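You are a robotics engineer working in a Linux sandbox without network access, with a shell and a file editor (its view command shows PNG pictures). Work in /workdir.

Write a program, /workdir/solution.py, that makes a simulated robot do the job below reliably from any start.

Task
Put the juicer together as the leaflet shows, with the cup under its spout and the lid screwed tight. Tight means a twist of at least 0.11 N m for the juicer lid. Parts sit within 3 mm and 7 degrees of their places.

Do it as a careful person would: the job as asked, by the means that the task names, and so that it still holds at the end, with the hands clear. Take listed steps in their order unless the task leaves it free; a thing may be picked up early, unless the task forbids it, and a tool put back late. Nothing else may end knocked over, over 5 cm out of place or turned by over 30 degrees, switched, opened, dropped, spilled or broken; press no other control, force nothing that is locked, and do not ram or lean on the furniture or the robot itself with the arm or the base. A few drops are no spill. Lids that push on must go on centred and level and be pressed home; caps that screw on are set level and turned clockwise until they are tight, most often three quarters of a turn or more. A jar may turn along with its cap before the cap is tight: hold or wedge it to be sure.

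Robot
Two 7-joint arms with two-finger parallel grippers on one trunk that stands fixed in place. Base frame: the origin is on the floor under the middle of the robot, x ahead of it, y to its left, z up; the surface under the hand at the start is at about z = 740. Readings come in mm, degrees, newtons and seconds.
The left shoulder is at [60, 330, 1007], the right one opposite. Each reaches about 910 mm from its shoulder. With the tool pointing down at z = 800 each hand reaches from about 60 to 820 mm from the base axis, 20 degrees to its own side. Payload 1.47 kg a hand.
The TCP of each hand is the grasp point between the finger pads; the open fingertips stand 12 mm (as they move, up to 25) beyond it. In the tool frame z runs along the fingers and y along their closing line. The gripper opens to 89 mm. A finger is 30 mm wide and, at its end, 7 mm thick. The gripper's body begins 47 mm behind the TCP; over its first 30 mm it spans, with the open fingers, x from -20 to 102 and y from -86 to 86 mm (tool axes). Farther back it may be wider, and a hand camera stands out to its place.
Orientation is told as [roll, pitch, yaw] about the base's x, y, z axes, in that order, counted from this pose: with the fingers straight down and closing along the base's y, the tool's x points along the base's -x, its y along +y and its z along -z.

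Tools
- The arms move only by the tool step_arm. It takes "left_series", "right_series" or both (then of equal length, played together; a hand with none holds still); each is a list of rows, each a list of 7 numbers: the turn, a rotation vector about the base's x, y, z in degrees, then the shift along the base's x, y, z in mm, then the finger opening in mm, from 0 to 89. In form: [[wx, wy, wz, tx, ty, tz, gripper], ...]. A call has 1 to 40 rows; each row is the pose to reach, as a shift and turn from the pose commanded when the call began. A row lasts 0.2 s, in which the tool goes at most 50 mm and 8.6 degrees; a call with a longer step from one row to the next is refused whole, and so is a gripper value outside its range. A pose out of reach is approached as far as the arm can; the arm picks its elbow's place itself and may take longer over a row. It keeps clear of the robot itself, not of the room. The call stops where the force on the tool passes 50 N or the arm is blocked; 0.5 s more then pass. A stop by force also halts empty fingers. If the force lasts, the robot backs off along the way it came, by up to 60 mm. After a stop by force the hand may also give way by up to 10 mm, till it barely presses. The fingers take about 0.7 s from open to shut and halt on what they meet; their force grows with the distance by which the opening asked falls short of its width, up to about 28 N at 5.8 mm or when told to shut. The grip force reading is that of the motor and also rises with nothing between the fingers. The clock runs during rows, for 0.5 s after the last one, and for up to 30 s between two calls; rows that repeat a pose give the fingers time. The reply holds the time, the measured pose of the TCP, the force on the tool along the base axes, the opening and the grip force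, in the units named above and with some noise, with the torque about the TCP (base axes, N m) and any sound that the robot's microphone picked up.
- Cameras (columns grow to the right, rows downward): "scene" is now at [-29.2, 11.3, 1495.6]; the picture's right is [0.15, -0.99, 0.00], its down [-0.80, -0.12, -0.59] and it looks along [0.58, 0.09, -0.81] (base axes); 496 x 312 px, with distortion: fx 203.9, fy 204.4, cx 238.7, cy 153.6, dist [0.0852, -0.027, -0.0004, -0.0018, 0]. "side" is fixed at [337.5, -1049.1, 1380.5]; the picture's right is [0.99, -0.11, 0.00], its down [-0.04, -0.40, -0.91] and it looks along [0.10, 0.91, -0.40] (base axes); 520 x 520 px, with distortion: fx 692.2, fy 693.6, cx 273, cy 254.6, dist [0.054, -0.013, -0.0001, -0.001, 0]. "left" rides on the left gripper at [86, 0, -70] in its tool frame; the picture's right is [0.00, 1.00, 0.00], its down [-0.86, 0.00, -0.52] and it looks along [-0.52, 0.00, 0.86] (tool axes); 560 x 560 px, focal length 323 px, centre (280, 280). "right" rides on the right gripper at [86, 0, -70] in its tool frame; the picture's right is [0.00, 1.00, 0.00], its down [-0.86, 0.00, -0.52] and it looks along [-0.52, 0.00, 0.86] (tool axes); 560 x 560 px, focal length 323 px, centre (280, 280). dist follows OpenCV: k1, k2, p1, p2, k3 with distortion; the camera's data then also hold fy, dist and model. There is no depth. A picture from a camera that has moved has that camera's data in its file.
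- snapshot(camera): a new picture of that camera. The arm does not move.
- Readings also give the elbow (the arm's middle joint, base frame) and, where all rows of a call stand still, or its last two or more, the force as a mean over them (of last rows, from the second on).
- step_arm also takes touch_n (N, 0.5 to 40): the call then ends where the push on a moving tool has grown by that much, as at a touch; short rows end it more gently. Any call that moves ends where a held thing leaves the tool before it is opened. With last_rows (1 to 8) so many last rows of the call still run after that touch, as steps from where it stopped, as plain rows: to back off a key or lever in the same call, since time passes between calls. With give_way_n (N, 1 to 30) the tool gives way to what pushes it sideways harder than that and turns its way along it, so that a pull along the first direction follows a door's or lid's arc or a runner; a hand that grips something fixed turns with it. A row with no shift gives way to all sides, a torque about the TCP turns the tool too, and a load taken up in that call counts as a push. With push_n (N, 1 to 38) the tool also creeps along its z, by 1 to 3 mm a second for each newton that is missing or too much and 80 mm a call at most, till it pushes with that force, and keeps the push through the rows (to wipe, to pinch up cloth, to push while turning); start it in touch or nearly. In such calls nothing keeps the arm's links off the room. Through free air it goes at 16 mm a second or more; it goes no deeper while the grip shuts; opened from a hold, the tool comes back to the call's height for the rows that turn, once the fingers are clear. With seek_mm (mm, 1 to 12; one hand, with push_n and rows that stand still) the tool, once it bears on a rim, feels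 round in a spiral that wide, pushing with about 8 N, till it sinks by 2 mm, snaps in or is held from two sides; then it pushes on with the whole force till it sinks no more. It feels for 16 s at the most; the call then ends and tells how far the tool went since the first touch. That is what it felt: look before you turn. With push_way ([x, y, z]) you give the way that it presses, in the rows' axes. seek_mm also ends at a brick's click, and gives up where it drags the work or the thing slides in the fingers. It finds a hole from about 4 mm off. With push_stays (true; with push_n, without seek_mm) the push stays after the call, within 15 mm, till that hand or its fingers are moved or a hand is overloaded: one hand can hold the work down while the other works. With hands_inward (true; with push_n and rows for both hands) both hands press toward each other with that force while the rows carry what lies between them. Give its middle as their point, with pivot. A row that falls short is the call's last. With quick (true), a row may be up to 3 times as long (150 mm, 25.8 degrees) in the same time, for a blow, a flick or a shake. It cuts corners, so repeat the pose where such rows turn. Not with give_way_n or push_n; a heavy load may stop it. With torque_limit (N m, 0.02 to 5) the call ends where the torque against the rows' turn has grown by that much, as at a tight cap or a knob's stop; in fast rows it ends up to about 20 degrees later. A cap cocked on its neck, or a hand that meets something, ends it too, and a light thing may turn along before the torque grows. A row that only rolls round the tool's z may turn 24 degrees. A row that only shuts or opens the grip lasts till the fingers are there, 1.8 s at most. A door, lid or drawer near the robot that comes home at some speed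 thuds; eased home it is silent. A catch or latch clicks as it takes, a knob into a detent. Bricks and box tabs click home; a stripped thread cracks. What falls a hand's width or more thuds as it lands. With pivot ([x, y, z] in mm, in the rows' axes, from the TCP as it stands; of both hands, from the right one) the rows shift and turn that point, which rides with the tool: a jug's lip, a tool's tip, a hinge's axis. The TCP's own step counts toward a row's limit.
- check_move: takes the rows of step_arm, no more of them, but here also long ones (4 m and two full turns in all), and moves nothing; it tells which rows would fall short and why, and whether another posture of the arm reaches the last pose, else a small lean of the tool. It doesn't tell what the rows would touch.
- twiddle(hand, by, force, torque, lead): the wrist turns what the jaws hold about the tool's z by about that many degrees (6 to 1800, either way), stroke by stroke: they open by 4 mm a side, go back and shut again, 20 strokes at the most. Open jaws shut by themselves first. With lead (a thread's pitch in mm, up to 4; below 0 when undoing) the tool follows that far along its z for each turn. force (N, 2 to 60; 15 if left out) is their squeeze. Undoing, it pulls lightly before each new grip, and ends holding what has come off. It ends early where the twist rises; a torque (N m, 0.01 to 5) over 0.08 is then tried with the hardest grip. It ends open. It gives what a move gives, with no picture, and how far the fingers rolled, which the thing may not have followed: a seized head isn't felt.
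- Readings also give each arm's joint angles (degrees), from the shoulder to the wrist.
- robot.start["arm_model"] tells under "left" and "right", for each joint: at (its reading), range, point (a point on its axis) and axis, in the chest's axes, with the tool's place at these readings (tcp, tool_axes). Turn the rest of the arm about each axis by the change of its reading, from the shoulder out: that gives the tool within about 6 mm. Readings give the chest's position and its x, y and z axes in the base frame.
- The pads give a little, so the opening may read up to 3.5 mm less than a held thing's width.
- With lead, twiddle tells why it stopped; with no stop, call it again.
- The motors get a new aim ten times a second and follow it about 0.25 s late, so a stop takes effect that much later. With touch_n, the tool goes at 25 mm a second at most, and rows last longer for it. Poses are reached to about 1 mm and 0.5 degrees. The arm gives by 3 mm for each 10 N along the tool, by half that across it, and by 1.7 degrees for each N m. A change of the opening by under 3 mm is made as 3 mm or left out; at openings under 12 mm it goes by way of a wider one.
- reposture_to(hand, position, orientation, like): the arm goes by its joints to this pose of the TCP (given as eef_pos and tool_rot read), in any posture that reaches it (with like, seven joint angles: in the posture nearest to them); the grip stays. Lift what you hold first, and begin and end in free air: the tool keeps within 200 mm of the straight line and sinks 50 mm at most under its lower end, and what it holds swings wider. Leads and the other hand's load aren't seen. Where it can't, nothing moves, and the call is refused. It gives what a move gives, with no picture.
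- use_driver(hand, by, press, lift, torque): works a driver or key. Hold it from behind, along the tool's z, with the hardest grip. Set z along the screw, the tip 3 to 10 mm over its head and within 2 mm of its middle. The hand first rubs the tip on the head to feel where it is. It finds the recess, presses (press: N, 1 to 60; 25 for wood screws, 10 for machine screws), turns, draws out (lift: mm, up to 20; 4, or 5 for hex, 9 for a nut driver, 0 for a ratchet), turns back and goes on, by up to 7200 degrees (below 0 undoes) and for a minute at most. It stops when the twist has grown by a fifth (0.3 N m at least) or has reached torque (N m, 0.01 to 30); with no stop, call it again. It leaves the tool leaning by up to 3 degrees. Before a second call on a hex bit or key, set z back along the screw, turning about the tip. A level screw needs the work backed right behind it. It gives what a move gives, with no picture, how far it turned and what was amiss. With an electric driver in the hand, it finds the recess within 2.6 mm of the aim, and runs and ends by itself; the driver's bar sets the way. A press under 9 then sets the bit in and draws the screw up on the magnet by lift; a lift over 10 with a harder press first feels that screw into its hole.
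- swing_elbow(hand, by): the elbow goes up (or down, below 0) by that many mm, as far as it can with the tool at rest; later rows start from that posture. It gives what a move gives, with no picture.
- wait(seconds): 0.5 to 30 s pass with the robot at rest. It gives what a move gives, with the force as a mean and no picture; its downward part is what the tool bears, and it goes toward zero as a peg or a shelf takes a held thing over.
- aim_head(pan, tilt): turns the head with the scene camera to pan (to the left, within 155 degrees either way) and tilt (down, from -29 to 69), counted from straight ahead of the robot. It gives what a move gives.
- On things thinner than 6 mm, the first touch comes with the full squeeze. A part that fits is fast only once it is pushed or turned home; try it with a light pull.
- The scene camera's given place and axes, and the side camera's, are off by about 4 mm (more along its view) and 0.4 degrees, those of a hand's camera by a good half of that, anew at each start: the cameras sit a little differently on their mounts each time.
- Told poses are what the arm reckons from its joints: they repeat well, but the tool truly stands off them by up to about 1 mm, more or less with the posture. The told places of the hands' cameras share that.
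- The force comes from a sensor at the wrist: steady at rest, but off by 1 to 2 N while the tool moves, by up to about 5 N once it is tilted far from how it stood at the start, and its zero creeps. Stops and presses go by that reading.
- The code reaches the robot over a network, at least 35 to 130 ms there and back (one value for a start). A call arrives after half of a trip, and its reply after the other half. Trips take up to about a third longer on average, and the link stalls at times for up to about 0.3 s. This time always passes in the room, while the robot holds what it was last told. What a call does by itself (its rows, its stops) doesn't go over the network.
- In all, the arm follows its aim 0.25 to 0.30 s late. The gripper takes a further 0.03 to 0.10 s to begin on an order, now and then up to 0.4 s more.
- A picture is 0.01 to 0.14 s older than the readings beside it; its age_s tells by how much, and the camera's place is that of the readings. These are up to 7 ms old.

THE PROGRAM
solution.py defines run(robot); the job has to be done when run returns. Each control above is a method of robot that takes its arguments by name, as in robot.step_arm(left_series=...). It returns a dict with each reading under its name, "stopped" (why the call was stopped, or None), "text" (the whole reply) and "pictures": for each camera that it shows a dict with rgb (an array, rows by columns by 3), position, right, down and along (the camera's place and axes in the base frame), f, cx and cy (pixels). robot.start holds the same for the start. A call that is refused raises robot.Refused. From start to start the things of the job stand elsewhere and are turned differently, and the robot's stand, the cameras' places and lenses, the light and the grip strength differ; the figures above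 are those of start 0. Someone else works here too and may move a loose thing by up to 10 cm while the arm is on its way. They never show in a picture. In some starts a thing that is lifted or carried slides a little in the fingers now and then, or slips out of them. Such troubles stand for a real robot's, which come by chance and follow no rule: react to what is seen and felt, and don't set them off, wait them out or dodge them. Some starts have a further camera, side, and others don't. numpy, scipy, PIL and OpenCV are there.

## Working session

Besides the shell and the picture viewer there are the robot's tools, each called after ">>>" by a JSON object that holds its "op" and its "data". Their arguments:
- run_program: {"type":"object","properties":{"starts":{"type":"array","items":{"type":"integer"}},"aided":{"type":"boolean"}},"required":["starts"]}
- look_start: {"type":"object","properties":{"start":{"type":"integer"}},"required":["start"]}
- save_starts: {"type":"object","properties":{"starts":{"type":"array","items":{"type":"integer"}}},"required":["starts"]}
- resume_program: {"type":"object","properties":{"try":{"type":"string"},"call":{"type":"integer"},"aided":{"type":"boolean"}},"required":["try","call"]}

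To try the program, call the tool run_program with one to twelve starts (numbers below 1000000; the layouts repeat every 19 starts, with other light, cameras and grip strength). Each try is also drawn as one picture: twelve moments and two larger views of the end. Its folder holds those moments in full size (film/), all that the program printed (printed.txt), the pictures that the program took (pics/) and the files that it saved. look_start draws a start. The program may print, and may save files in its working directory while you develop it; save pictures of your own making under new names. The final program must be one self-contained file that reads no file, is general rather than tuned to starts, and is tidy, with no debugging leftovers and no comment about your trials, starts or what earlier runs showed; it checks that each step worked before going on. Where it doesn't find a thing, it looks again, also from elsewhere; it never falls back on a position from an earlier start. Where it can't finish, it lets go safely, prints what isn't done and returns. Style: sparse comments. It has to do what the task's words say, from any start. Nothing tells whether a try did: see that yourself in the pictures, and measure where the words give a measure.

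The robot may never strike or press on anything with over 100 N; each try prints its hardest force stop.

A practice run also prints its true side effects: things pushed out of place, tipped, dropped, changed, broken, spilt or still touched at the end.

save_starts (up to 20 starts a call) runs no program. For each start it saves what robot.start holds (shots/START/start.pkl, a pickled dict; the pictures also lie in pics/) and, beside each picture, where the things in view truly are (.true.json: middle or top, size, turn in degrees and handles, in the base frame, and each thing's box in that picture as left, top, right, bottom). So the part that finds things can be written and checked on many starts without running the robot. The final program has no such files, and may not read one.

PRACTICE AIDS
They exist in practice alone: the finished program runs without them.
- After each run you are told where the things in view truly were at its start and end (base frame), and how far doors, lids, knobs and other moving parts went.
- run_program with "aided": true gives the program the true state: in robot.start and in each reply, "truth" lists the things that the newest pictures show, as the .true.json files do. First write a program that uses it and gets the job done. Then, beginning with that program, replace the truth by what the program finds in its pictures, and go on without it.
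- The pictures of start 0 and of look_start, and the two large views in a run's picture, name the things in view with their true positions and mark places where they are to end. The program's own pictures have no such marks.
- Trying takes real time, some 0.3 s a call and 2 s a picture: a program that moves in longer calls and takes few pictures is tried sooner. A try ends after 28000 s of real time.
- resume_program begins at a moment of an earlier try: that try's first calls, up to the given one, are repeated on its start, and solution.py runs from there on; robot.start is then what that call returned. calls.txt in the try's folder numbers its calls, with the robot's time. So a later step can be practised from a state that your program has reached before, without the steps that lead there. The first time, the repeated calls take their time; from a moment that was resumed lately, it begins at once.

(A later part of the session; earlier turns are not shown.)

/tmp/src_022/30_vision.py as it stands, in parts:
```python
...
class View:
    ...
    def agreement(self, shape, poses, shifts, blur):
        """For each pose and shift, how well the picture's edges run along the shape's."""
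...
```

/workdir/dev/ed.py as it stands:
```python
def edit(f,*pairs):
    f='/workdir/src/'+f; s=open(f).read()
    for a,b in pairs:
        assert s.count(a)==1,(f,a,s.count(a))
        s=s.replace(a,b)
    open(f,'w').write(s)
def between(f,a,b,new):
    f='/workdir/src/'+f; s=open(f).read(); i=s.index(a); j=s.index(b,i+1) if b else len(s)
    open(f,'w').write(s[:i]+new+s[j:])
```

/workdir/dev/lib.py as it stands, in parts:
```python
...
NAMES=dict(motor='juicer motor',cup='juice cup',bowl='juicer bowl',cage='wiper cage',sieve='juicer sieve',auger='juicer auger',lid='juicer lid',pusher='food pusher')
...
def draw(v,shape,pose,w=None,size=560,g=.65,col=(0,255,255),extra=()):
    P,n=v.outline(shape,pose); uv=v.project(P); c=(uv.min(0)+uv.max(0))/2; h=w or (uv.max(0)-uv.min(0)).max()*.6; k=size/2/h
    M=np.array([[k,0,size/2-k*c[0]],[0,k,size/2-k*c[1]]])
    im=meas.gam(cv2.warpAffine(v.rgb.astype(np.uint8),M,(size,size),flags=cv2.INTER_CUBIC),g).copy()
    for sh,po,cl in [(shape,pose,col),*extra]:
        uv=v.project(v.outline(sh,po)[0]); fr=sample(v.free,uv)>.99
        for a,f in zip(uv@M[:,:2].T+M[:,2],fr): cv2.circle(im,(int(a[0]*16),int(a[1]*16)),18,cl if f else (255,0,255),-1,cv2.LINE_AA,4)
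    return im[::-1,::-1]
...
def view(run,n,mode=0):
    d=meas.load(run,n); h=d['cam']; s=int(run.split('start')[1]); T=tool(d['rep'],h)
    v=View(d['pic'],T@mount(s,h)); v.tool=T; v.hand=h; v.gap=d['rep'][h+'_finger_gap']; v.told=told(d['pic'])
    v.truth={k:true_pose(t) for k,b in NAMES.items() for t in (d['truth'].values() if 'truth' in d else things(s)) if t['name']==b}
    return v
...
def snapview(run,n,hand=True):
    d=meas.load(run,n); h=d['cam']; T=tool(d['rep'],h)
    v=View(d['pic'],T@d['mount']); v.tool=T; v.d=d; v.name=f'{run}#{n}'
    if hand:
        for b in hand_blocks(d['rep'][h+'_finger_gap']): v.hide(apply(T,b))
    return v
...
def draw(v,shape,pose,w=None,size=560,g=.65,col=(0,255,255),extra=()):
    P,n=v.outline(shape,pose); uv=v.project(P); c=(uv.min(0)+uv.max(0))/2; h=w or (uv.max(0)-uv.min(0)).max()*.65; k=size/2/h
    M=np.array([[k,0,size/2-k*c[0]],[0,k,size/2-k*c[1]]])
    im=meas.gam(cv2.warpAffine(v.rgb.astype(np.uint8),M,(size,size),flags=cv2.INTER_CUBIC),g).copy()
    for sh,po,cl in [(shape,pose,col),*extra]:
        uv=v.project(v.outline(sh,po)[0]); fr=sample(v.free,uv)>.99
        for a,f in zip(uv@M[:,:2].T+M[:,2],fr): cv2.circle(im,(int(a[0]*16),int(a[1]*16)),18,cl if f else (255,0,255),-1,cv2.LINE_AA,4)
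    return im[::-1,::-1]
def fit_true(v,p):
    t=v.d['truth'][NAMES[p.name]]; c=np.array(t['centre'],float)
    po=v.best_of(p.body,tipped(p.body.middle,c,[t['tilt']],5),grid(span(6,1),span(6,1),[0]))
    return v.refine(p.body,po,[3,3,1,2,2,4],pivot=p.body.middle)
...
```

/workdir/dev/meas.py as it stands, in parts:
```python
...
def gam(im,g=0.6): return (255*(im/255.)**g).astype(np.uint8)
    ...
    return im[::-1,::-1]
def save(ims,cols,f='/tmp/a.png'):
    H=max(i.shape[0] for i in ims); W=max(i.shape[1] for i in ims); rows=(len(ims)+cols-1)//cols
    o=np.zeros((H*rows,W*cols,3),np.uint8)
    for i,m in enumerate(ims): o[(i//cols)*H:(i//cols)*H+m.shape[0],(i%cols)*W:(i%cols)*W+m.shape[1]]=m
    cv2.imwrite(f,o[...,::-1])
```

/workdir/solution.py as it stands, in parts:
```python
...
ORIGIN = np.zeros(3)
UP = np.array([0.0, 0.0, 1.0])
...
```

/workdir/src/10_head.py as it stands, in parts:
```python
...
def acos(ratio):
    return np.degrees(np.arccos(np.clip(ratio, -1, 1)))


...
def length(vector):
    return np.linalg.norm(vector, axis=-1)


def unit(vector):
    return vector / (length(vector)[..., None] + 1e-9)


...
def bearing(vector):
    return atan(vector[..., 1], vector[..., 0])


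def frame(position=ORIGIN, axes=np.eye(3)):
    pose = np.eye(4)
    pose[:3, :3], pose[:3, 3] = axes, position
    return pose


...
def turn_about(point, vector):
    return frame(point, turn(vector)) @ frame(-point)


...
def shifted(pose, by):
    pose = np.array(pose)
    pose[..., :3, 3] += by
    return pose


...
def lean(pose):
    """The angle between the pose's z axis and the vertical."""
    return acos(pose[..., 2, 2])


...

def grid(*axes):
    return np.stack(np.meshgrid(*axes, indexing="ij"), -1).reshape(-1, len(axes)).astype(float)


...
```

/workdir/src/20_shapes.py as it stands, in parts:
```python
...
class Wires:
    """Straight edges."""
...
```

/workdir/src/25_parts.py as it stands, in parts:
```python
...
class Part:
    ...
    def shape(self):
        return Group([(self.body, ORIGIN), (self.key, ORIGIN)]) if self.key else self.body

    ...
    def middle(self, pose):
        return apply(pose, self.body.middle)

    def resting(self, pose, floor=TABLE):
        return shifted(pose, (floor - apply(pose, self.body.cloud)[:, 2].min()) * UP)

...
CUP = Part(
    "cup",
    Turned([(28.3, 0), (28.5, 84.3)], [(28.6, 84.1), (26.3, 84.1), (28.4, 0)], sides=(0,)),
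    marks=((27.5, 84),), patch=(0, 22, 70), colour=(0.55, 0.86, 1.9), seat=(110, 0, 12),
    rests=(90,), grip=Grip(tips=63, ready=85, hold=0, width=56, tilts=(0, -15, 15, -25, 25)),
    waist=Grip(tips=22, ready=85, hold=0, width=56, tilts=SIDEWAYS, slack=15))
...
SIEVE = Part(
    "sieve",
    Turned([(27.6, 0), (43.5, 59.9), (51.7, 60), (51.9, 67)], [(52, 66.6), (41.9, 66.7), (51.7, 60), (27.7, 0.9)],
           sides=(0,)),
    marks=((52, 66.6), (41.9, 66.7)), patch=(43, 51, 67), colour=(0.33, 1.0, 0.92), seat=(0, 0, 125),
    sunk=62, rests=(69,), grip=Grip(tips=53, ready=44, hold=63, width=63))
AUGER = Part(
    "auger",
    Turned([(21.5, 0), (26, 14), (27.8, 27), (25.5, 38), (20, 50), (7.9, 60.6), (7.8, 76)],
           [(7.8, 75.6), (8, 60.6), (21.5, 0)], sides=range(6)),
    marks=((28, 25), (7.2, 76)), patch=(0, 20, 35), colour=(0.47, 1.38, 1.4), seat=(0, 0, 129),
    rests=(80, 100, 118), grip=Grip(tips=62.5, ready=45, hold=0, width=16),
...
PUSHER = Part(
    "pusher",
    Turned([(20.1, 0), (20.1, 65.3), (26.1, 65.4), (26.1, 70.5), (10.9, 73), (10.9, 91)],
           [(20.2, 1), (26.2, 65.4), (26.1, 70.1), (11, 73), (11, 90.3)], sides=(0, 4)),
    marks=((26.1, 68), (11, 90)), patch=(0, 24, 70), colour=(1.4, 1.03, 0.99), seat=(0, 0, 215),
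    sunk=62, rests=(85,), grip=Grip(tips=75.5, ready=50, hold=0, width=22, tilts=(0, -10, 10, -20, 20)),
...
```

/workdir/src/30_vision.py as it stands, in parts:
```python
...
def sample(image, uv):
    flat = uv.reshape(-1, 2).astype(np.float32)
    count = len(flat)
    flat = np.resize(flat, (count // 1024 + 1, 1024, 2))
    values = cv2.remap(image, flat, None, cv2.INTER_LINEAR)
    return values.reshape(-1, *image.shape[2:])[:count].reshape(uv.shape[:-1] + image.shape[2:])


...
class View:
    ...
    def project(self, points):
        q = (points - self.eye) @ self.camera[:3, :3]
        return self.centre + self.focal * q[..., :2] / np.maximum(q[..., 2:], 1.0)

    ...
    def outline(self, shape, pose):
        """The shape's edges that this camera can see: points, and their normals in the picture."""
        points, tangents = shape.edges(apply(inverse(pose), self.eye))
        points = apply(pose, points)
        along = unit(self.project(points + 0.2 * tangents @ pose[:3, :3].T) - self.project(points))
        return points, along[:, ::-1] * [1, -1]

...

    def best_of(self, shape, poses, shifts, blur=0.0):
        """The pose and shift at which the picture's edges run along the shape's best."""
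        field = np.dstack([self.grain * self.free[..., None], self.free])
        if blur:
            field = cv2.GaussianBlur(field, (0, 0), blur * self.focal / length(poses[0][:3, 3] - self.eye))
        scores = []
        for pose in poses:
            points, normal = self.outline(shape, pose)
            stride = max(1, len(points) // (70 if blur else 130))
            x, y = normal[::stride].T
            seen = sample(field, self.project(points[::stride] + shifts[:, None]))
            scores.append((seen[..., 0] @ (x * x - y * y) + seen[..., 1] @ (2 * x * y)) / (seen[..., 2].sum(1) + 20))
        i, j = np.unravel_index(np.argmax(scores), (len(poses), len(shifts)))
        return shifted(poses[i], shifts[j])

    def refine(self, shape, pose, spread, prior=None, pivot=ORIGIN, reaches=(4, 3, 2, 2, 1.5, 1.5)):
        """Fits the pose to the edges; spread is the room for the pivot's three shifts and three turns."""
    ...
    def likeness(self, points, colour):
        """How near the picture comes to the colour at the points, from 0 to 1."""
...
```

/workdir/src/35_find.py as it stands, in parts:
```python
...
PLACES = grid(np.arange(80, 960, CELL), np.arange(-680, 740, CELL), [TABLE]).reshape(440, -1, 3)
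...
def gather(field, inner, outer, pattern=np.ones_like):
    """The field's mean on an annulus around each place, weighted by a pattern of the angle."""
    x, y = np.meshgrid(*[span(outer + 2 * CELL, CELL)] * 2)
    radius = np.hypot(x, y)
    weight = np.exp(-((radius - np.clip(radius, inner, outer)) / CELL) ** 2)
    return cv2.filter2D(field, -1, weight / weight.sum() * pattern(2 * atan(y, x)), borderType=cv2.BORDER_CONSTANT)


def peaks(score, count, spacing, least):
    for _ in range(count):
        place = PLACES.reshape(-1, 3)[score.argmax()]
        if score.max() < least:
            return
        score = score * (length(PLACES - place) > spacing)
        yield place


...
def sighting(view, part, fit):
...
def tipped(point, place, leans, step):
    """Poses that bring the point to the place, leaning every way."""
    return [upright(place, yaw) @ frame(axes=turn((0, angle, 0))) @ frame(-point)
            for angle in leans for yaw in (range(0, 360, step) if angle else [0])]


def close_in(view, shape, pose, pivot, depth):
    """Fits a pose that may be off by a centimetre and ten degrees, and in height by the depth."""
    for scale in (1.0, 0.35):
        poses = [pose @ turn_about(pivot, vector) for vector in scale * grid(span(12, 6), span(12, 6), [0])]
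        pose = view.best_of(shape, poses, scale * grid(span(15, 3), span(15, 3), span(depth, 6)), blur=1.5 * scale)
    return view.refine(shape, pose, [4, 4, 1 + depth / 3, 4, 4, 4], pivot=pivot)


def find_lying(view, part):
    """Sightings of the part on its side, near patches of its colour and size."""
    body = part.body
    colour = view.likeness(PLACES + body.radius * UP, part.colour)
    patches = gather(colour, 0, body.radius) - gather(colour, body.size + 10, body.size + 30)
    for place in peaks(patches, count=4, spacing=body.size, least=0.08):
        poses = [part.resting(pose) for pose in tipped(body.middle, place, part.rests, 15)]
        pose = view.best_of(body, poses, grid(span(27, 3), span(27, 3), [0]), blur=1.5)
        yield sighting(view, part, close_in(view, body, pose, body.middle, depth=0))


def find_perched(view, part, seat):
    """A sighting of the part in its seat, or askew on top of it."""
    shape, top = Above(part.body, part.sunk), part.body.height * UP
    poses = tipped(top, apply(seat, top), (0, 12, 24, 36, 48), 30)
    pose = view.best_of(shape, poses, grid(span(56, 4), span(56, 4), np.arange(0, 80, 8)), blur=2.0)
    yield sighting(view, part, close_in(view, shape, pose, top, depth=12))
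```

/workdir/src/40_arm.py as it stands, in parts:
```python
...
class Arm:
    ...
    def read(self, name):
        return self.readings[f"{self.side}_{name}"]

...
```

```bash
cd /workdir && cat dev/hooks.py dev/inject.py dev/inj.sh dev/ev.sh dev/ed.py; cat dev/lib.py; cat /tmp/t.py; ls runs | tail -20
```

```text
# ======== development hooks ========
import pickle, time as _time, traceback
_N = dict(motor='juicer motor', cup='juice cup', bowl='juicer bowl', cage='wiper cage', sieve='juicer sieve', auger='juicer auger', lid='juicer lid', pusher='food pusher')
_G = dict(truth={}, n=0, tag='', fit=None, job=None, calls=0)
def _true(name):
    t = _G['truth'].get(_N[name])
    if t is None: return None
    c = np.array(t['centre'], float) - {'motor': 41, 'bowl': 24}.get(name, 0) * heading(t['yaw'])
    return c, t
def _err(part, pose):
    r = _true(part.name)
    if r is None or pose is None: return ''
    c, t = r; h = t['size'][2] if t['tilt'] == 0 else part.body.height
    e = apply(pose, (0, 0, h / 2)) - c
    return f"err {e.round(1)} lean {lean(pose):.1f}/{t['tilt']}" + (f" dyaw {wrap(bearing(pose[:3,0])-t['yaw']):.1f}" if part.key else '')
def _say(*a): print(f"[{_G['calls']} {_G['job'].arms['left'].readings['time_s']:.0f}s]", *a, file=open('log.txt', 'a'))
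_call = Arm.call
def call(self, control, **kw):
    _G['calls'] += 1
    try: rep = _call(self, control, **kw)
    except Trouble as t:
        _say('  ** CALL', control, t, 'at', self.pose[:3, 3]); raise
    for t in rep.get('truth') or []:
        if t['name'] not in _N.values(): continue
        old = _G['truth'].get(t['name']); held = [a.hold and _N[a.hold.part.name] for a in _G['job'].arms.values()]
        if old and t['name'] not in held and (np.linalg.norm(np.subtract(old['centre'], t['centre'])) > 3.5 or abs(old['tilt'] - t['tilt']) > 4):
            _say('  ** TRUTH MOVED', t['name'], old['centre'], '->', t['centre'], 'tilt', t['tilt'], 'during', control, _G['tag'], self.side[0], self.pose[:3, 3].round())
        _G['truth'][t['name']] = t
    extra = [l[:260] for l in rep.get('text', '').split('\n') if not l.startswith(('left', 'right', 'chest', 'head', 'time'))]
    if control == 'snapshot':
        _G['n'] += 1; p = rep['pictures'][self.side]; j = _G['job']
        pickle.dump(dict(pic=p, cam=self.side, truth=dict(_G['truth']), rep={k: v for k, v in self.readings.items() if k not in ('pictures', 'arm_model')}, mount=self.mount, aim=self.aim, load=self.hold and self.hold.part.name, held=self.hold and self.hold.tool,
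                         where={k.name: v for k, v in j.where.items()}, placed=[k.name for k in j.placed], places=j.places), open(f"snap_{_G['n']:03d}_{_G['tag']}.pkl", 'wb'))
    elif extra or control in ('reposture_to',) or 'push_n' in kw:
        _say('   ', control, self.side[0], self.pose[:3, 3], 'F', self.read('force'), 'j', np.round(self.read('joint angles')), extra)
    return rep
Arm.call = call
_refine = View.refine
def refine(*a, **k):
    f = _refine(*a, **k); _G['fit'] = f; return f
View.refine = refine
def _sup(): return f"#{_G['n']} sup {_G['fit'].support:.2f}/{_G['fit'].count}"
def _wrap(cls, name, before=None, after=None):
    inner = getattr(cls, name)
    def outer(self, *a, **k):
        if before: before(self, *a)
        try: r = inner(self, *a, **k)
        except Trouble as t:
            if not getattr(t, 'told', 0): _say('  !! TROUBLE in', name, t, _sup()); t.told = 1
            raise
        if after: after(self, r, *a)
        return r
    setattr(cls, name, outer)
def _tag(t): _G['tag'] = t
_wrap(Job, 'sort_out', None, lambda s, r, *a: len(r) < 3 and _say('    sorted', f"#{_G['n']}", [(p.name, round(float(m), 2), p.middle(x.pose).round(), round(float(lean(x.pose)))) for p, (m, x) in r.items()]))
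_wrap(Job, 'survey', lambda s, w, *a: _tag('survey' if len(w) > 1 else 'search_' + w[0].name), lambda s, r, w, *a: [_say('survey' if len(w) > 1 else '  ** FOUND', f"#{_G['n']}", p.name, p in s.where and p.middle(s.where[p]).round(), _err(p, s.where.get(p))) for p in w])
def _pk(s, side, h):
    t = s.where[h.part] @ h.tool; p = Posture(side, t); _tag('pick_' + h.part.name)
    _say('PICK', h.part.name, side, f"yaw {wrap(bearing(t[:3,0])+180):.0f} tilt {180-lean(t):.0f} beta {180-lean(h.tool):.0f} room {p.headroom:.0f} j", np.round(p.joints))
_wrap(Job, 'pick', _pk)
_wrap(Job, 'locate', None, lambda s, r, v, p: _say('  locate', _sup(), _err(p, r)))
_wrap(Job, 'locate_stack', None, lambda s, r, v: _say('  stack', _sup(), _err(MOTOR, s.where[MOTOR])))
_wrap(Job, 'check_hold', None, lambda s, r, a, v: _say('  hold', _sup(), 'in hand', inverse(a.hold.tool)[:3, 3].round(1), 'gap', a.read('finger_gap'), _err(a.hold.part, a.pose @ inverse(a.hold.tool)), 'j', np.round(a.read('joint angles'))))
_wrap(Job, 'insert', lambda s, a: _tag('insert_' + a.hold.part.name), lambda s, r, a: _say('  inserted', (a.pose @ inverse(a.hold.tool) - s.seat(a.hold.part))[:3, 3].round(1), 'F', a.read('force')))
_wrap(Job, 'check_seat', lambda s, a, p: _tag('check_' + p.name), lambda s, r, a, p: _say('  seated' if r else '  !! NOT SEATED', _sup(), (s.where[p] - s.seat(p))[:3, 3].round(1), _err(p, s.where[p]), 'TRUE', _true(p.name) and (_true(p.name)[0] - apply(upright(_true('motor')[0] * [1, 1, 0], _true('motor')[1]['yaw']), p.seat))[:2].round(1), _true(p.name) and _true(p.name)[1]['foot_top_z']))
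_wrap(Job, 'set_down', lambda s, a, spot: (_tag('down_' + a.hold.part.name), _say('SET DOWN', spot[:2, 3])))
_wrap(Job, 'attempt')
_wrap(Job, 'recover', lambda s, p: (_tag('recover_' + p.name), _say('RECOVER', p.name, s.working.hold and 'held', s.working.pose[:3, 3])))
_init = Job.__init__
def init(self, robot):
    _init(self, robot); _G.update(job=self, truth={t['name']: t for t in robot.start.get('truth') or []}, n=0, calls=0)
Job.__init__ = init
_run = run
def run(robot):
    t = _time.time(); np.set_printoptions(suppress=True, linewidth=200)
    _run(robot); print('real', round(_time.time() - t), 'cpu', round(_time.process_time()))


# ======== practice drops ========
_DROPS = {}
def _drop(arm, poses):
    hold = arm.hold; arm.opening = hold.grip.ready if hold.grip.inside else min(OPEN, hold.grip.width + 22)
    _say('  ** INJECTED drop of', hold.part.name, 'at', arm.pose[:3, 3]); arm.hold = None
    arm.follow(poses); arm.follow([arm.aim] * 2); arm.aim = arm.pose
    raise Trouble(f"the {hold.part.name} was dropped for practice")
_carry = Job.carry
def carry(self, arm, goal):
    part = arm.hold.part; mode = _DROPS.get(part.name); rng = _G['rng']
    if mode in ('tip', 'carry'):
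        del _DROPS[part.name]
        share = rng.uniform(.2, .7) if mode == 'tip' else rng.uniform(.3, .95)
        there = shifted(arm.aim, share * (goal - arm.aim)[:3, 3] * [1, 1, 0])
        if mode == 'carry':
            arm.cross(there, cruise_height(np.array([at_height(goal, 0) @ arm.hold.tool]), arm.hold.points, self.room(part)))
            _drop(arm, [shifted(arm.aim, k * 25 * unit((goal - arm.aim)[:3, 3] * [1, 1, 0])) for k in (1, 2, 3)])
        there = arm.aim; room = self.room(part)
        for s in np.linspace(share, 0, 8):
            cand = shifted(arm.aim, s * (goal - arm.aim)[:3, 3] * [1, 1, 0] + rng.normal(0, 30, 3) * [1, 1, 0])
            if room.beside(cand[:3, 3]).min() > 95: there = cand; break
        for k in range(300):
            angle = dict(cup=48, pusher=45, auger=65, sieve=50, lid=60).get(part.name, 60)
            t = turn_about(there[:3, 3], angle * heading(rng.uniform(0, 360))) @ there
            t = shifted(t, (TABLE + 14 - apply(t, arm.hold.points)[:, 2].min()) * UP)
            if Posture(arm.side, t).easy and Posture(arm.side, t).headroom > 50 and room.clearance(apply(t, np.vstack([arm.hold.points, hand_points(OPEN)]))).min() > 15 and room.strays(apply(t, arm.hold.points)) < 50 and way_is_clear(arm.side, arm.hold, arm.aim, t, room):
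                self.travel(arm, t); arm.feel(t); _drop(arm, [arm.aim] * 2)
    return _carry(self, arm, goal)
Job.carry = carry
_locate_stack = Job.locate_stack
def locate_stack(self, view):
    arm = self.working; mode = _DROPS.get(arm.hold.part.name)
    if mode == 'stack':
        del _DROPS[arm.hold.part.name]
        if arm.hold.part.body.radius < 40 or _G['rng'].random() < .4:
            arm.move(shifted(arm.aim, _G['rng'].uniform(3, 35) * heading(bearing(arm.aim[:3, 0]))))
        _drop(arm, [arm.aim] * 2)
    return _locate_stack(self, view)
Job.locate_stack = locate_stack
_run2 = run
def run(robot):
    rng = _G['rng'] = np.random.default_rng(int(np.asarray(robot.start['pictures']['left']['rgb'], np.int64).sum()) + _SEED)
    for name, modes in _PLAN.items():
        _DROPS[name] = modes[rng.integers(len(modes))]
    _run2(robot)
#!/bin/sh
# inj.sh SEED "dict(...)"
cd /workdir && ./build.sh dev && cat dev/inject.py >> solution.py && printf '_SEED = %s\n_PLAN = %s\n' "$1" "$2" >> solution.py
#!/bin/sh
for d in "$@"; do echo "=== $d"; grep -E "\*\*|!!|SET DOWN" $d/log.txt | grep -v -E "TRUTH MOVED wiper cage.*pick_cage|TROUBLE.*(slipped|practice)" | sed 's/  */ /g; s/\.0\b//g; s/juicer //; s/step_arm //' | cut -c1-${W:-190}; done
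def edit(f,*pairs):
    f='/workdir/src/'+f; s=open(f).read()
    for a,b in pairs:
        assert s.count(a)==1,(f,a,s.count(a))
        s=s.replace(a,b)
    open(f,'w').write(s)
def between(f,a,b,new):
    f='/workdir/src/'+f; s=open(f).read(); i=s.index(a); j=s.index(b,i+1) if b else len(s)
    open(f,'w').write(s[:i]+new+s[j:])
import sys,glob,pickle,os,json
sys.path.insert(0,'/workdir/dev')
for _f in sorted(glob.glob('/workdir/src/*.py')): exec(compile(open(_f).read(),_f,'exec'))
import meas
from base import rpy
def calib(p):
    f=camera_mount(p); return f.pose,f.support
PART={p.name:p for p in THINGS}
def start(s): return pickle.load(open(f'/workdir/shots/{s}/start.pkl','rb'))
def tool(rep,h): return frame(rep[h+'_eef_pos'],rpy(*rep[h+'_tool_rot']))
def told(p): return frame(p['position'],np.stack([p['right'],p['down'],p['along']],1))
NAMES=dict(motor='juicer motor',cup='juice cup',bowl='juicer bowl',cage='wiper cage',sieve='juicer sieve',auger='juicer auger',lid='juicer lid',pusher='food pusher')
def true_pose(t):
    k=[a for a,b in NAMES.items() if b==t['name']][0]
    c=np.array(t['centre'],float)-{'motor':41,'bowl':24}.get(k,0)*heading(t['yaw']); c[2]=t['foot_top_z'][0]
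    return upright(c,t['yaw'])
def draw(v,shape,pose,w=None,size=560,g=.65,col=(0,255,255),extra=()):
    P,n=v.outline(shape,pose); uv=v.project(P); c=(uv.min(0)+uv.max(0))/2; h=w or (uv.max(0)-uv.min(0)).max()*.6; k=size/2/h
    M=np.array([[k,0,size/2-k*c[0]],[0,k,size/2-k*c[1]]])
    im=meas.gam(cv2.warpAffine(v.rgb.astype(np.uint8),M,(size,size),flags=cv2.INTER_CUBIC),g).copy()
    for sh,po,cl in [(shape,pose,col),*extra]:
        uv=v.project(v.outline(sh,po)[0]); fr=sample(v.free,uv)>.99
        for a,f in zip(uv@M[:,:2].T+M[:,2],fr): cv2.circle(im,(int(a[0]*16),int(a[1]*16)),18,cl if f else (255,0,255),-1,cv2.LINE_AA,4)
    return im[::-1,::-1]
_M=pickle.load(open('/workdir/dev/mounts.pkl','rb'))
def mount(s,h):
    if (s,h) not in _M: _M[s,h]=calib(start(s)['pictures'][h])[0]
    return _M[s,h]
def view(run,n,mode=0):
    d=meas.load(run,n); h=d['cam']; s=int(run.split('start')[1]); T=tool(d['rep'],h)
    v=View(d['pic'],T@mount(s,h)); v.tool=T; v.hand=h; v.gap=d['rep'][h+'_finger_gap']; v.told=told(d['pic'])
    v.truth={k:true_pose(t) for k,b in NAMES.items() for t in (d['truth'].values() if 'truth' in d else things(s)) if t['name']==b}
    return v
def things(s):
    o={}
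    for f in glob.glob(f'/workdir/shots/{s}/pics/*.true.json'):
        for t in json.load(open(f))['things']: o[t['name']]=t
    return list(o.values())
def snapview(run,n,hand=True):
    d=meas.load(run,n); h=d['cam']; T=tool(d['rep'],h)
    v=View(d['pic'],T@d['mount']); v.tool=T; v.d=d; v.name=f'{run}#{n}'
    if hand:
        for b in hand_blocks(d['rep'][h+'_finger_gap']): v.hide(apply(T,b))
    return v
def snaps(run,pat='*'): return [int(os.path.basename(f)[5:8]) for f in sorted(glob.glob(f'/workdir/runs/{run}/snap_*{pat}*'))]
def draw(v,shape,pose,w=None,size=560,g=.65,col=(0,255,255),extra=()):
    P,n=v.outline(shape,pose); uv=v.project(P); c=(uv.min(0)+uv.max(0))/2; h=w or (uv.max(0)-uv.min(0)).max()*.65; k=size/2/h
    M=np.array([[k,0,size/2-k*c[0]],[0,k,size/2-k*c[1]]])
    im=meas.gam(cv2.warpAffine(v.rgb.astype(np.uint8),M,(size,size),flags=cv2.INTER_CUBIC),g).copy()
    for sh,po,cl in [(shape,pose,col),*extra]:
        uv=v.project(v.outline(sh,po)[0]); fr=sample(v.free,uv)>.99
        for a,f in zip(uv@M[:,:2].T+M[:,2],fr): cv2.circle(im,(int(a[0]*16),int(a[1]*16)),18,cl if f else (255,0,255),-1,cv2.LINE_AA,4)
    return im[::-1,::-1]
def fit_true(v,p):
    t=v.d['truth'][NAMES[p.name]]; c=np.array(t['centre'],float)
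    po=v.best_of(p.body,tipped(p.body.middle,c,[t['tilt']],5),grid(span(6,1),span(6,1),[0]))
    return v.refine(p.body,po,[3,3,1,2,2,4],pivot=p.body.middle)
def colour_at(v,p,pose):
    i,o,z=p.patch; P=apply(pose,np.vstack([circle(r,z,24)[0] for r in np.linspace(i,o,5)[1:]]))
    rgb=(sample(v.rgb,v.project(P))+2)/(np.median(v.rgb[::4,::4][v.free[::4,::4]>0],axis=0)+2)
    return np.median(np.stack([rgb.mean(-1),rgb[:,0]/rgb[:,1],rgb[:,1]/rgb[:,2]],1),axis=0).round(2)
exec(open('/workdir/dev/lib.py').read())
import time
for r,n in [('023_start3',6),('023_start3',7),('023_start3',9),('023_start8',6),('023_start8',7),('023_start8',9)]:
    v=snapview(r,n); print(r,n,[(round(float(s.merit),2),CUP.middle(s.pose).round(),round(lean(s.pose))) for s in find_lying(v,CUP)])
for p in (PUSHER,CUP,SIEVE,AUGER):
  for n in range(35,41):
    v=snapview('021_start7',n); c=np.array(v.d['truth'][NAMES[p.name]]['centre']); t=time.time()
    if sample(v.free,v.project(c[None]))[0]<.5: continue
    f=fit_true(v,p)
    print(p.name,n,colour_at(v,p,f.pose),round(f.support,2),[(round(float(s.merit),2),int(length(p.middle(s.pose)-c)),round(lean(s.pose))) for s in find_lying(v,p)],round(time.time()-t,1))
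v=snapview('023_start8',7); d=v.d; j=Job.__new__(Job); j.where={PART[k]:q for k,q in d['where'].items()}; j.placed=[]; j.places=d['places']
src=fit_true(v,CUP).pose; pl=plan_relay(CUP,src,j.seat(CUP),j.room(CUP)); print(pl.side,pl.cost,pl.hold.grip,180-lean(src@pl.hold.tool),180-lean(pl.hold.at(pl.goal)))
020_start4
020_start5
020_start6
020_start7
021_start3
021_start7
022_start10
022_start11
022_start12
022_start13
022_start14
022_start15
022_start16
022_start17
022_start18
022_start8
022_start9
023_start13
023_start3
023_start8
```

```bash
cd /workdir && cat > /tmp/t3.py <<'E'
exec(open('/workdir/dev/lib.py').read())
ims=[]
for n in (36,38):
    v=snapview('021_start7',n); im=meas.gam(v.rgb.astype(np.uint8),.8).copy()
    for p in (PUSHER,SIEVE):
        body=p.body
        colour = v.likeness(PLACES + body.radius * UP, p.colour)
        patches = gather(colour, 0, body.radius) - gather(colour, body.size + 10, body.size + 30)
        for k,pl in enumerate(peaks(patches, count=8, spacing=body.size, least=0.04)):
            uv=v.project(pl+body.radius*UP); cv2.putText(im,str(k),(int(uv[0])-4,int(uv[1])+4),0,.5,(255,0,0) if p is PUSHER else (0,255,0),2)
    ims.append(im)
print({k:(t['centre'],t['tilt']) for k,t in v.d['truth'].items()})
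cv2.imwrite('/tmp/a.png',np.hstack(ims)[...,::-1])
E
python /tmp/t3.py
```

```text
{'juicer motor': ([459.0, 24.0, 816.0], 0), 'juice cup': ([800.0, -247.0, 770.0], 88), 'juicer bowl': ([503.0, 238.0, 782.0], 0), 'wiper cage': ([323.0, 475.0, 1101.0], 8), 'juicer sieve': ([459.0, -240.0, 778.0], 69), 'juicer auger': ([244.0, 181.0, 764.0], 117), 'food pusher': ([360.0, -140.0, 764.0], 85), 'juicer lid': ([361.0, -306.0, 783.0], 0)}
```

View /tmp/a.png

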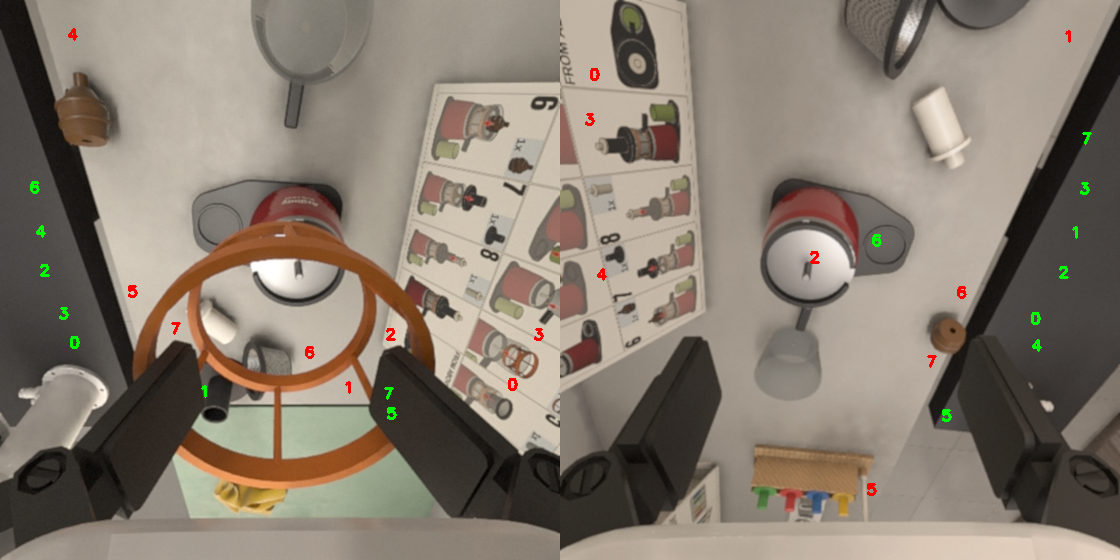

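```bash
cd /workdir && cat > /tmp/e.py <<'E'
exec(open('/workdir/dev/ed.py').read())
between('30_vision.py','    def best_of(','    def refine(','''    def agreement(self, shape, poses, shifts, blur):
        """How well the picture's edges run along the shape's, for each pose and shift."""
        field = np.dstack([self.grain * self.free[..., None], self.free])
        if blur:
            field = cv2.GaussianBlur(field, (0, 0), blur * self.focal / length(poses[0][:3, 3] - self.eye))
        scores = []
        for pose in poses:
            points, normal = self.outline(shape, pose)
            stride = max(1, len(points) // (70 if blur else 130))
            x, y = normal[::stride].T
            seen = sample(field, self.project(points[::stride] + shifts[:, None]))
            scores.append((seen[..., 0] @ (x * x - y * y) + seen[..., 1] @ (2 * x * y)) / (seen[..., 2].sum(1) + 20))
        return np.array(scores)

    def best_of(self, shape, poses, shifts, blur=0.0):
        i, j = highest(self.agreement(shape, poses, shifts, blur))
        return shifted(poses[i], shifts[j])

''')
edit('10_head.py',('def grid(*axes):','''def highest(array):
    return np.unravel_index(np.argmax(array), array.shape)


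def grid(*axes):'''))
edit('35_find.py',('PLACES.reshape(-1, 3)[score.argmax()]','PLACES[highest(score)]'))
between('35_find.py','def find_lying','def find_perched','''def find_lying(view, part):
    """Sightings of the part on its side, from where its outline and its colour show."""
    body, guesses = part.body, []
    colour = gather(view.likeness(PLACES + body.radius * UP, part.colour), 0, 0.7 * body.radius)
    for x, y in grid(np.arange(30, PLACES.shape[0] - 30, 60), np.arange(30, PLACES.shape[1] - 30, 60)).astype(int):
        tile = np.s_[x - 30:x + 30:2, y - 30:y + 30:2]
        if colour[tile].max() > 0.2:
            poses = [part.resting(pose) for pose in tipped(body.middle, PLACES[x, y], part.rests, 15)]
            shifts = PLACES[tile].reshape(-1, 3) - PLACES[x, y]
            scores = view.agreement(body, poses, shifts, blur=1.5) * colour[tile].ravel() ** 0.5
            i, j = highest(scores)
            guesses.append((scores.max(), shifted(poses[i], shifts[j])))
    for _, pose in sorted(guesses, key=lambda guess: -guess[0])[:4]:
        yield sighting(view, part, close_in(view, body, pose, body.middle, depth=0))


''')
E
python /tmp/e.py && python /tmp/t.py
```

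```text
023_start3 6 [(0.64, array([ 527., -245.,  769.]), 91), (0.32, array([ 543., -237.,  768.]), 80), (0.04, array([ 463., -119.,  768.]), 90)]
023_start3 7 [(0.52, array([ 527., -245.,  769.]), 90), (0.25, array([ 544., -245.,  768.]), 93), (0.23, array([ 552., -205.,  768.]), 95)]
023_start3 9 [(0.64, array([ 527., -243.,  768.]), 89), (0.29, array([ 529., -225.,  769.]), 74), (0.02, array([ 575., -241.,  769.]), 96), (0.0, array([671., 124., 768.]), 75)]
023_start8 6 [(0.56, array([576.,  65., 768.]), 97), (0.56, array([576.,  65., 768.]), 97), (0.09, array([858., -80., 769.]), 99), (0.35, array([576.,  57., 768.]), 93)]
023_start8 7 [(0.64, array([576.,  63., 769.]), 92), (0.06, array([829.,  -4., 769.]), 88), (0.47, array([562.,  49., 769.]), 105), (0.55, array([576.,  56., 769.]), 92)]
023_start8 9 [(0.72, array([575.,  63., 769.]), 97), (0.32, array([570.,  46., 769.]), 97), (0.32, array([557.,  52., 768.]), 93), (0.23, array([567.,  47., 769.]), 98)]
pusher 35 [1.33 0.99 1.01] 0.61 [(0.45, 35, 92), (0.0, 163, 71), (0.0, 257, 99), (0.44, 35, 92)] 6.2
pusher 36 [0.71 1.57 1.38] 0.29 [(0.08, 201, 92), (0.24, 355, 83), (0.0, 547, 71), (0.0, 293, 74)] 5.5
pusher 37 [1.64 1.04 0.95] 0.78 [(0.22, 318, 101), (0.0, 492, 69), (0.04, 589, 83), (0.0, 404, 75)] 6.1
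pusher 38 [1.44 0.99 1.  ] 0.71 [(0.08, 336, 84), (0.23, 267, 78), (0.0, 502, 100), (0.02, 612, 82)] 5.4
pusher 39 [1.24 1.04 0.97] 0.77 [(0.11, 545, 83), (0.02, 404, 73), (0.31, 557, 92), (0.33, 201, 95)] 4.9
cup 35 [0.24 1.05 1.03] 0.48 [] 0.2
cup 37 [0.88 0.91 1.63] 0.87 [(0.68, 3, 86), (0.11, 176, 101), (0.0, 92, 106), (0.19, 54, 107)] 0.8
cup 39 [1.   1.07 0.99] 0.37 [(0.11, 45, 80), (0.22, 42, 98), (0.32, 185, 90)] 0.6
cup 40 [0.84 0.9  1.66] 0.72 [(0.38, 18, 94), (0.58, 1, 88), (0.1, 130, 104), (0.0, 175, 72)] 0.8
sieve 35 [0.47 1.86 2.35] 0.31 [(0.13, 236, 74), (0.08, 319, 86), (0.09, 320, 69), (0.1, 543, 78)] 3.9
sieve 36 [0.77 0.99 1.  ] 0.39 [(0.12, 254, 69), (0.06, 256, 60), (0.29, 256, 55), (0.16, 361, 73)] 3.4
sieve 37 [0.5  1.05 0.94] 0.8 [(0.18, 145, 57), (0.12, 589, 55), (0.0, 524, 54), (0.03, 411, 58)] 3.3
sieve 38 [0.42 0.99 0.97] 0.62 [(0.19, 279, 58), (0.13, 467, 72), (0.0, 649, 73), (0.0, 649, 73)] 3.0
sieve 39 [0.39 1.04 0.94] 0.7 [(0.6, 1, 69), (0.05, 374, 85), (0.25, 103, 68), (0.16, 258, 64)] 2.3
sieve 40 [0.39 1.03 0.95] 0.68 [(0.06, 146, 78), (0.13, 136, 51), (0.0, 164, 54), (0.41, 9, 77)] 1.3
auger 35 [0.38 1.31 1.33] 0.32 [(0.11, 418, 95), (0.0, 146, 96), (0.45, 5, 98), (0.18, 447, 85)] 6.3
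auger 36 [0.45 1.35 1.4 ] 0.7 [(0.4, 5, 98), (0.15, 697, 94), (0.0, 484, 92), (0.49, 27, 115)] 7.2
auger 37 [0.69 1.36 1.19] 0.75 [(0.0, 132, 96), (0.62, 4, 111), (0.0, 600, 84)] 1.4
auger 38 [0.52 1.39 1.42] 0.83 [(0.82, 1, 115), (0.47, 30, 129), (0.45, 519, 107), (0.44, 445, 107)] 3.9
left 2.8891156250446532 Grip(tips=22, ready=85, hold=0, width=56, offset=0.0, tilts=(-60, -70, -80, -90, -105, -120, -135, 60, 70, 80, 90, 105, 120, 135), slack=90) 8.284434731804652 0.0/workdir/src/35_find.py:92: RuntimeWarning: invalid value encountered in sqrt
  scores = view.agreement(body, poses, shifts, blur=1.5) * colour[tile].ravel() ** 0.5
```

```bash
cd /workdir && sed -i 's/colour\[tile\].ravel() \*\* 0.5/np.abs(colour[tile].ravel()) ** 0.5/' src/35_find.py && cat > /tmp/t3.py <<'E'
exec(open('/workdir/dev/lib.py').read())
for p,ns in ((PUSHER,(35,37,38,39)),(SIEVE,(37,38,39,40)),(AUGER,(36,37,38))):
  for n in ns:
    view=v=snapview('021_start7',n); part=p; c=np.array(v.d['truth'][NAMES[p.name]]['centre']); f=fit_true(v,p)
    body, guesses = part.body, []
    colour = gather(view.likeness(PLACES + body.radius * UP, part.colour), 0, 0.7 * body.radius).clip(0)
    for x, y in grid(np.arange(30, PLACES.shape[0] - 30, 60), np.arange(30, PLACES.shape[1] - 30, 60)).astype(int):
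        tile = np.s_[x - 30:x + 30:2, y - 30:y + 30:2]
        if colour[tile].max() > 0.2:
            poses = [part.resting(pose) for pose in tipped(body.middle, PLACES[x, y], part.rests, 15)]
            shifts = PLACES[tile].reshape(-1, 3) - PLACES[x, y]
            ag = view.agreement(body, poses, shifts, blur=1.5); scores=ag * colour[tile].ravel() ** 0.5
            i, j = highest(scores)
            guesses.append((round(float(scores.max()),2), round(float(ag[i,j]),2), int(length(p.middle(shifted(poses[i], shifts[j]))-c))))
    g=sorted(guesses)[::-1]
    print(p.name,n,'true',[v.agreement(body,[f.pose],ORIGIN[None],b).round(2).item() for b in (0,.7,1.5)],colour[int((c[0]-80)/2),int((c[1]+680)/2)].round(2),g[:7],[(k,x) for k,x in enumerate(g) if x[2]<20])
E
python /tmp/t3.py
```

```text
pusher 35 true [0.26, 0.23, 0.21] 0.88 [(0.42, 0.43, 37), (0.41, 0.42, 448), (0.39, 0.4, 454), (0.38, 0.45, 552), (0.35, 0.36, 381), (0.34, 0.4, 96), (0.33, 0.35, 284)] []
pusher 37 true [0.53, 0.53, 0.48] 0.88 [(0.43, 0.45, 5), (0.38, 0.45, 514), (0.36, 0.36, 608), (0.32, 0.37, 711), (0.3, 0.33, 419), (0.27, 0.3, 298), (0.27, 0.28, 220)] [(0, (0.43, 0.45, 5))]
pusher 38 true [0.52, 0.51, 0.45] 0.89 [(0.38, 0.4, 0), (0.31, 0.32, 412), (0.29, 0.31, 391), (0.29, 0.3, 568), (0.27, 0.3, 128), (0.26, 0.32, 689), (0.25, 0.26, 248)] [(0, (0.38, 0.4, 0))]
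pusher 39 true [0.47, 0.36, 0.34] 0.92 [(0.32, 0.34, 556), (0.3, 0.31, 5), (0.28, 0.29, 229), (0.27, 0.28, 248), (0.26, 0.33, 521), (0.26, 0.27, 422), (0.25, 0.28, 80)] [(1, (0.3, 0.31, 5))]
sieve 37 true [0.67, 0.65, 0.59] 0.29 [(0.34, 0.48, 383), (0.34, 0.44, 237), (0.29, 0.53, 1), (0.27, 0.4, 402), (0.22, 0.36, 266), (0.2, 0.35, 397), (0.2, 0.34, 609)] [(2, (0.29, 0.53, 1))]
sieve 38 true [0.71, 0.56, 0.53] 0.2 [(0.23, 0.33, 652), (0.22, 0.49, 1), (0.19, 0.38, 289), (0.19, 0.31, 266), (0.18, 0.39, 338), (0.18, 0.28, 270), (0.17, 0.25, 649)] [(1, (0.22, 0.49, 1))]
sieve 39 true [0.68, 0.58, 0.55] 0.4 [(0.34, 0.53, 3), (0.25, 0.38, 115), (0.25, 0.29, 361), (0.21, 0.37, 115), (0.18, 0.28, 265), (0.15, 0.17, 336), (0.14, 0.33, 281)] [(0, (0.34, 0.53, 3))]
sieve 40 true [0.7, 0.58, 0.55] 0.37 [(0.3, 0.5, 1), (0.21, 0.35, 263), (0.18, 0.33, 145), (0.18, 0.28, 134), (0.14, 0.28, 44), (0.12, 0.26, 46), (0.11, 0.28, 305)] [(0, (0.3, 0.5, 1))]
auger 36 true [0.45, 0.45, 0.41] 0.87 [(0.37, 0.42, 8), (0.27, 0.51, 781), (0.24, 0.29, 30), (0.2, 0.38, 655), (0.16, 0.38, 689), (0.15, 0.43, 485), (0.15, 0.34, 452)] [(0, (0.37, 0.42, 8))]
auger 37 true [0.52, 0.52, 0.52] 0.7 [(0.44, 0.53, 4), (0.36, 0.52, 29), (0.21, 0.51, 672)] [(0, (0.44, 0.53, 4))]
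auger 38 true [0.59, 0.58, 0.55] 0.93 [(0.52, 0.54, 4), (0.44, 0.48, 26), (0.23, 0.26, 517), (0.21, 0.25, 448), (0.2, 0.24, 411), (0.18, 0.45, 640), (0.17, 0.39, 616)] [(0, (0.52, 0.54, 4))]
```

```bash
cd /workdir && cat > /tmp/e.py <<'E'
exec(open('/workdir/dev/ed.py').read())
edit('35_find.py',('np.abs(colour[tile].ravel()) ** 0.5','colour[tile].ravel() ** 0.5'),('0, 0.7 * body.radius)','0, 0.7 * body.radius).clip(0)'),('[:4]:','[:5]:'))
E
python /tmp/e.py; sed -i '$d' /tmp/t.py; sed -i '$d' /tmp/t.py; python /tmp/t.py | cut -c1-150 | grep -v -E "^cup|023_"
cat > /tmp/t3.py <<'E'
exec(open('/workdir/dev/lib.py').read())
ims=[]
for r,n in [('023_start3',6),('023_start3',7),('023_start3',9),('023_start8',6),('023_start8',7),('023_start8',9),('021_start7',37),('021_start7',40)]:
    v=snapview(r,n); f=fit_true(v,CUP)
    g=v.refine(CUP.body,f.pose@turn_about(CUP.body.middle,(180,0,0)),[3,3,1,2,2,4],pivot=CUP.body.middle)
    print(r,n,round(f.support,2),round(lean(f.pose)),round(g.support,2),round(lean(g.pose)), 'view angle',acos(unit(v.eye-CUP.middle(f.pose))@f.pose[:3,2]).round(), v.d['truth']['juice cup']['yaw'],bearing(f.pose[:3,2]).round())
    im=draw(v,Wires(np.array([[[0,0,0],[0,0,.1]]]),5),f.pose@frame(CUP.body.middle),w=55,size=300)
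    ims.append(im)
cv2.imwrite('/tmp/a.png',np.vstack([np.hstack(ims[:4]),np.hstack(ims[4:])])[...,::-1])
E
python /tmp/t3.py
```

```text
pusher 35 [1.33 0.99 1.01] 0.61 [(0.44, 35, 92), (0.55, 450, 89), (0.52, 453, 101), (0.37, 540, 76), (0.03, 381, 85)] 9.2
pusher 36 [0.71 1.57 1.38] 0.29 [(0.05, 113, 82), (0.02, 65, 91), (0.4, 554, 83), (0.3, 317, 100), (0.34, 499, 90)] 6.7
pusher 37 [1.64 1.04 0.95] 0.78 [(0.62, 2, 83), (0.41, 519, 80), (0.43, 615, 93), (0.45, 690, 93), (0.14, 416, 94)] 5.4
pusher 38 [1.44 0.99 1.  ] 0.71 [(0.69, 1, 85), (0.32, 410, 85), (0.5, 570, 92), (0.24, 398, 85), (0.11, 127, 83)] 4.7
pusher 39 [1.24 1.04 0.97] 0.77 [(0.31, 557, 92), (0.62, 0, 95), (0.12, 224, 85), (0.07, 248, 79), (0.47, 416, 94)] 4.4
sieve 35 [0.47 1.86 2.35] 0.31 [(0.09, 320, 69), (0.15, 355, 70), (0.08, 403, 75), (0.09, 320, 69), (0.13, 236, 74)] 3.8
sieve 36 [0.77 0.99 1.  ] 0.39 [(0.12, 414, 69), (0.06, 474, 70), (0.06, 474, 70), (0.12, 333, 70), (0.18, 483, 74)] 3.1
sieve 37 [0.5  1.05 0.94] 0.8 [(0.32, 392, 79), (0.15, 237, 78), (0.6, 2, 70), (0.31, 389, 79), (0.17, 274, 78)] 3.0
sieve 38 [0.42 0.99 0.97] 0.62 [(0.13, 633, 54), (0.35, 9, 76), (0.13, 269, 57), (0.17, 266, 52), (0.09, 261, 54)] 2.7
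sieve 39 [0.39 1.04 0.94] 0.7 [(0.6, 1, 69), (0.34, 110, 58), (0.05, 374, 85), (0.25, 103, 68), (0.16, 258, 64)] 2.0
sieve 40 [0.39 1.03 0.95] 0.68 [(0.41, 9, 77), (0.16, 259, 66), (0.06, 146, 78), (0.13, 136, 51), (0.07, 43, 76)] 1.2
auger 35 [0.38 1.31 1.33] 0.32 [(0.45, 5, 98), (0.33, 26, 119), (0.18, 808, 115), (0.18, 447, 85), (0.18, 418, 134)] 5.2
auger 36 [0.45 1.35 1.4 ] 0.7 [(0.4, 5, 98), (0.35, 780, 70), (0.49, 27, 115), (0.27, 667, 83), (0.15, 690, 78)] 5.8
auger 37 [0.69 1.36 1.19] 0.75 [(0.62, 4, 111), (0.42, 35, 94), (0.33, 676, 69)] 1.1
auger 38 [0.52 1.39 1.42] 0.83 [(0.82, 1, 115), (0.47, 30, 129), (0.45, 519, 107), (0.44, 445, 107), (0.49, 431, 106)] 3.1
023_start3 6 0.92 90 0.93 89 view angle 94.0 38.0 -52.0
023_start3 7 0.81 90 0.84 90 view angle 77.0 38.0 -52.0
023_start3 9 0.85 90 0.85 89 view angle 62.0 38.0 127.0
023_start8 6 0.61 81 0.67 98 view angle 63.0 -95.0 175.0
023_start8 7 0.86 82 0.85 98 view angle 78.0 -95.0 175.0
023_start8 9 0.87 82 0.87 98 view angle 69.0 -95.0 175.0
021_start7 37 0.87 87 0.81 93 view angle 119.0 177.0 68.0
021_start7 40 0.72 88 0.71 92 view angle 104.0 177.0 68.0
```

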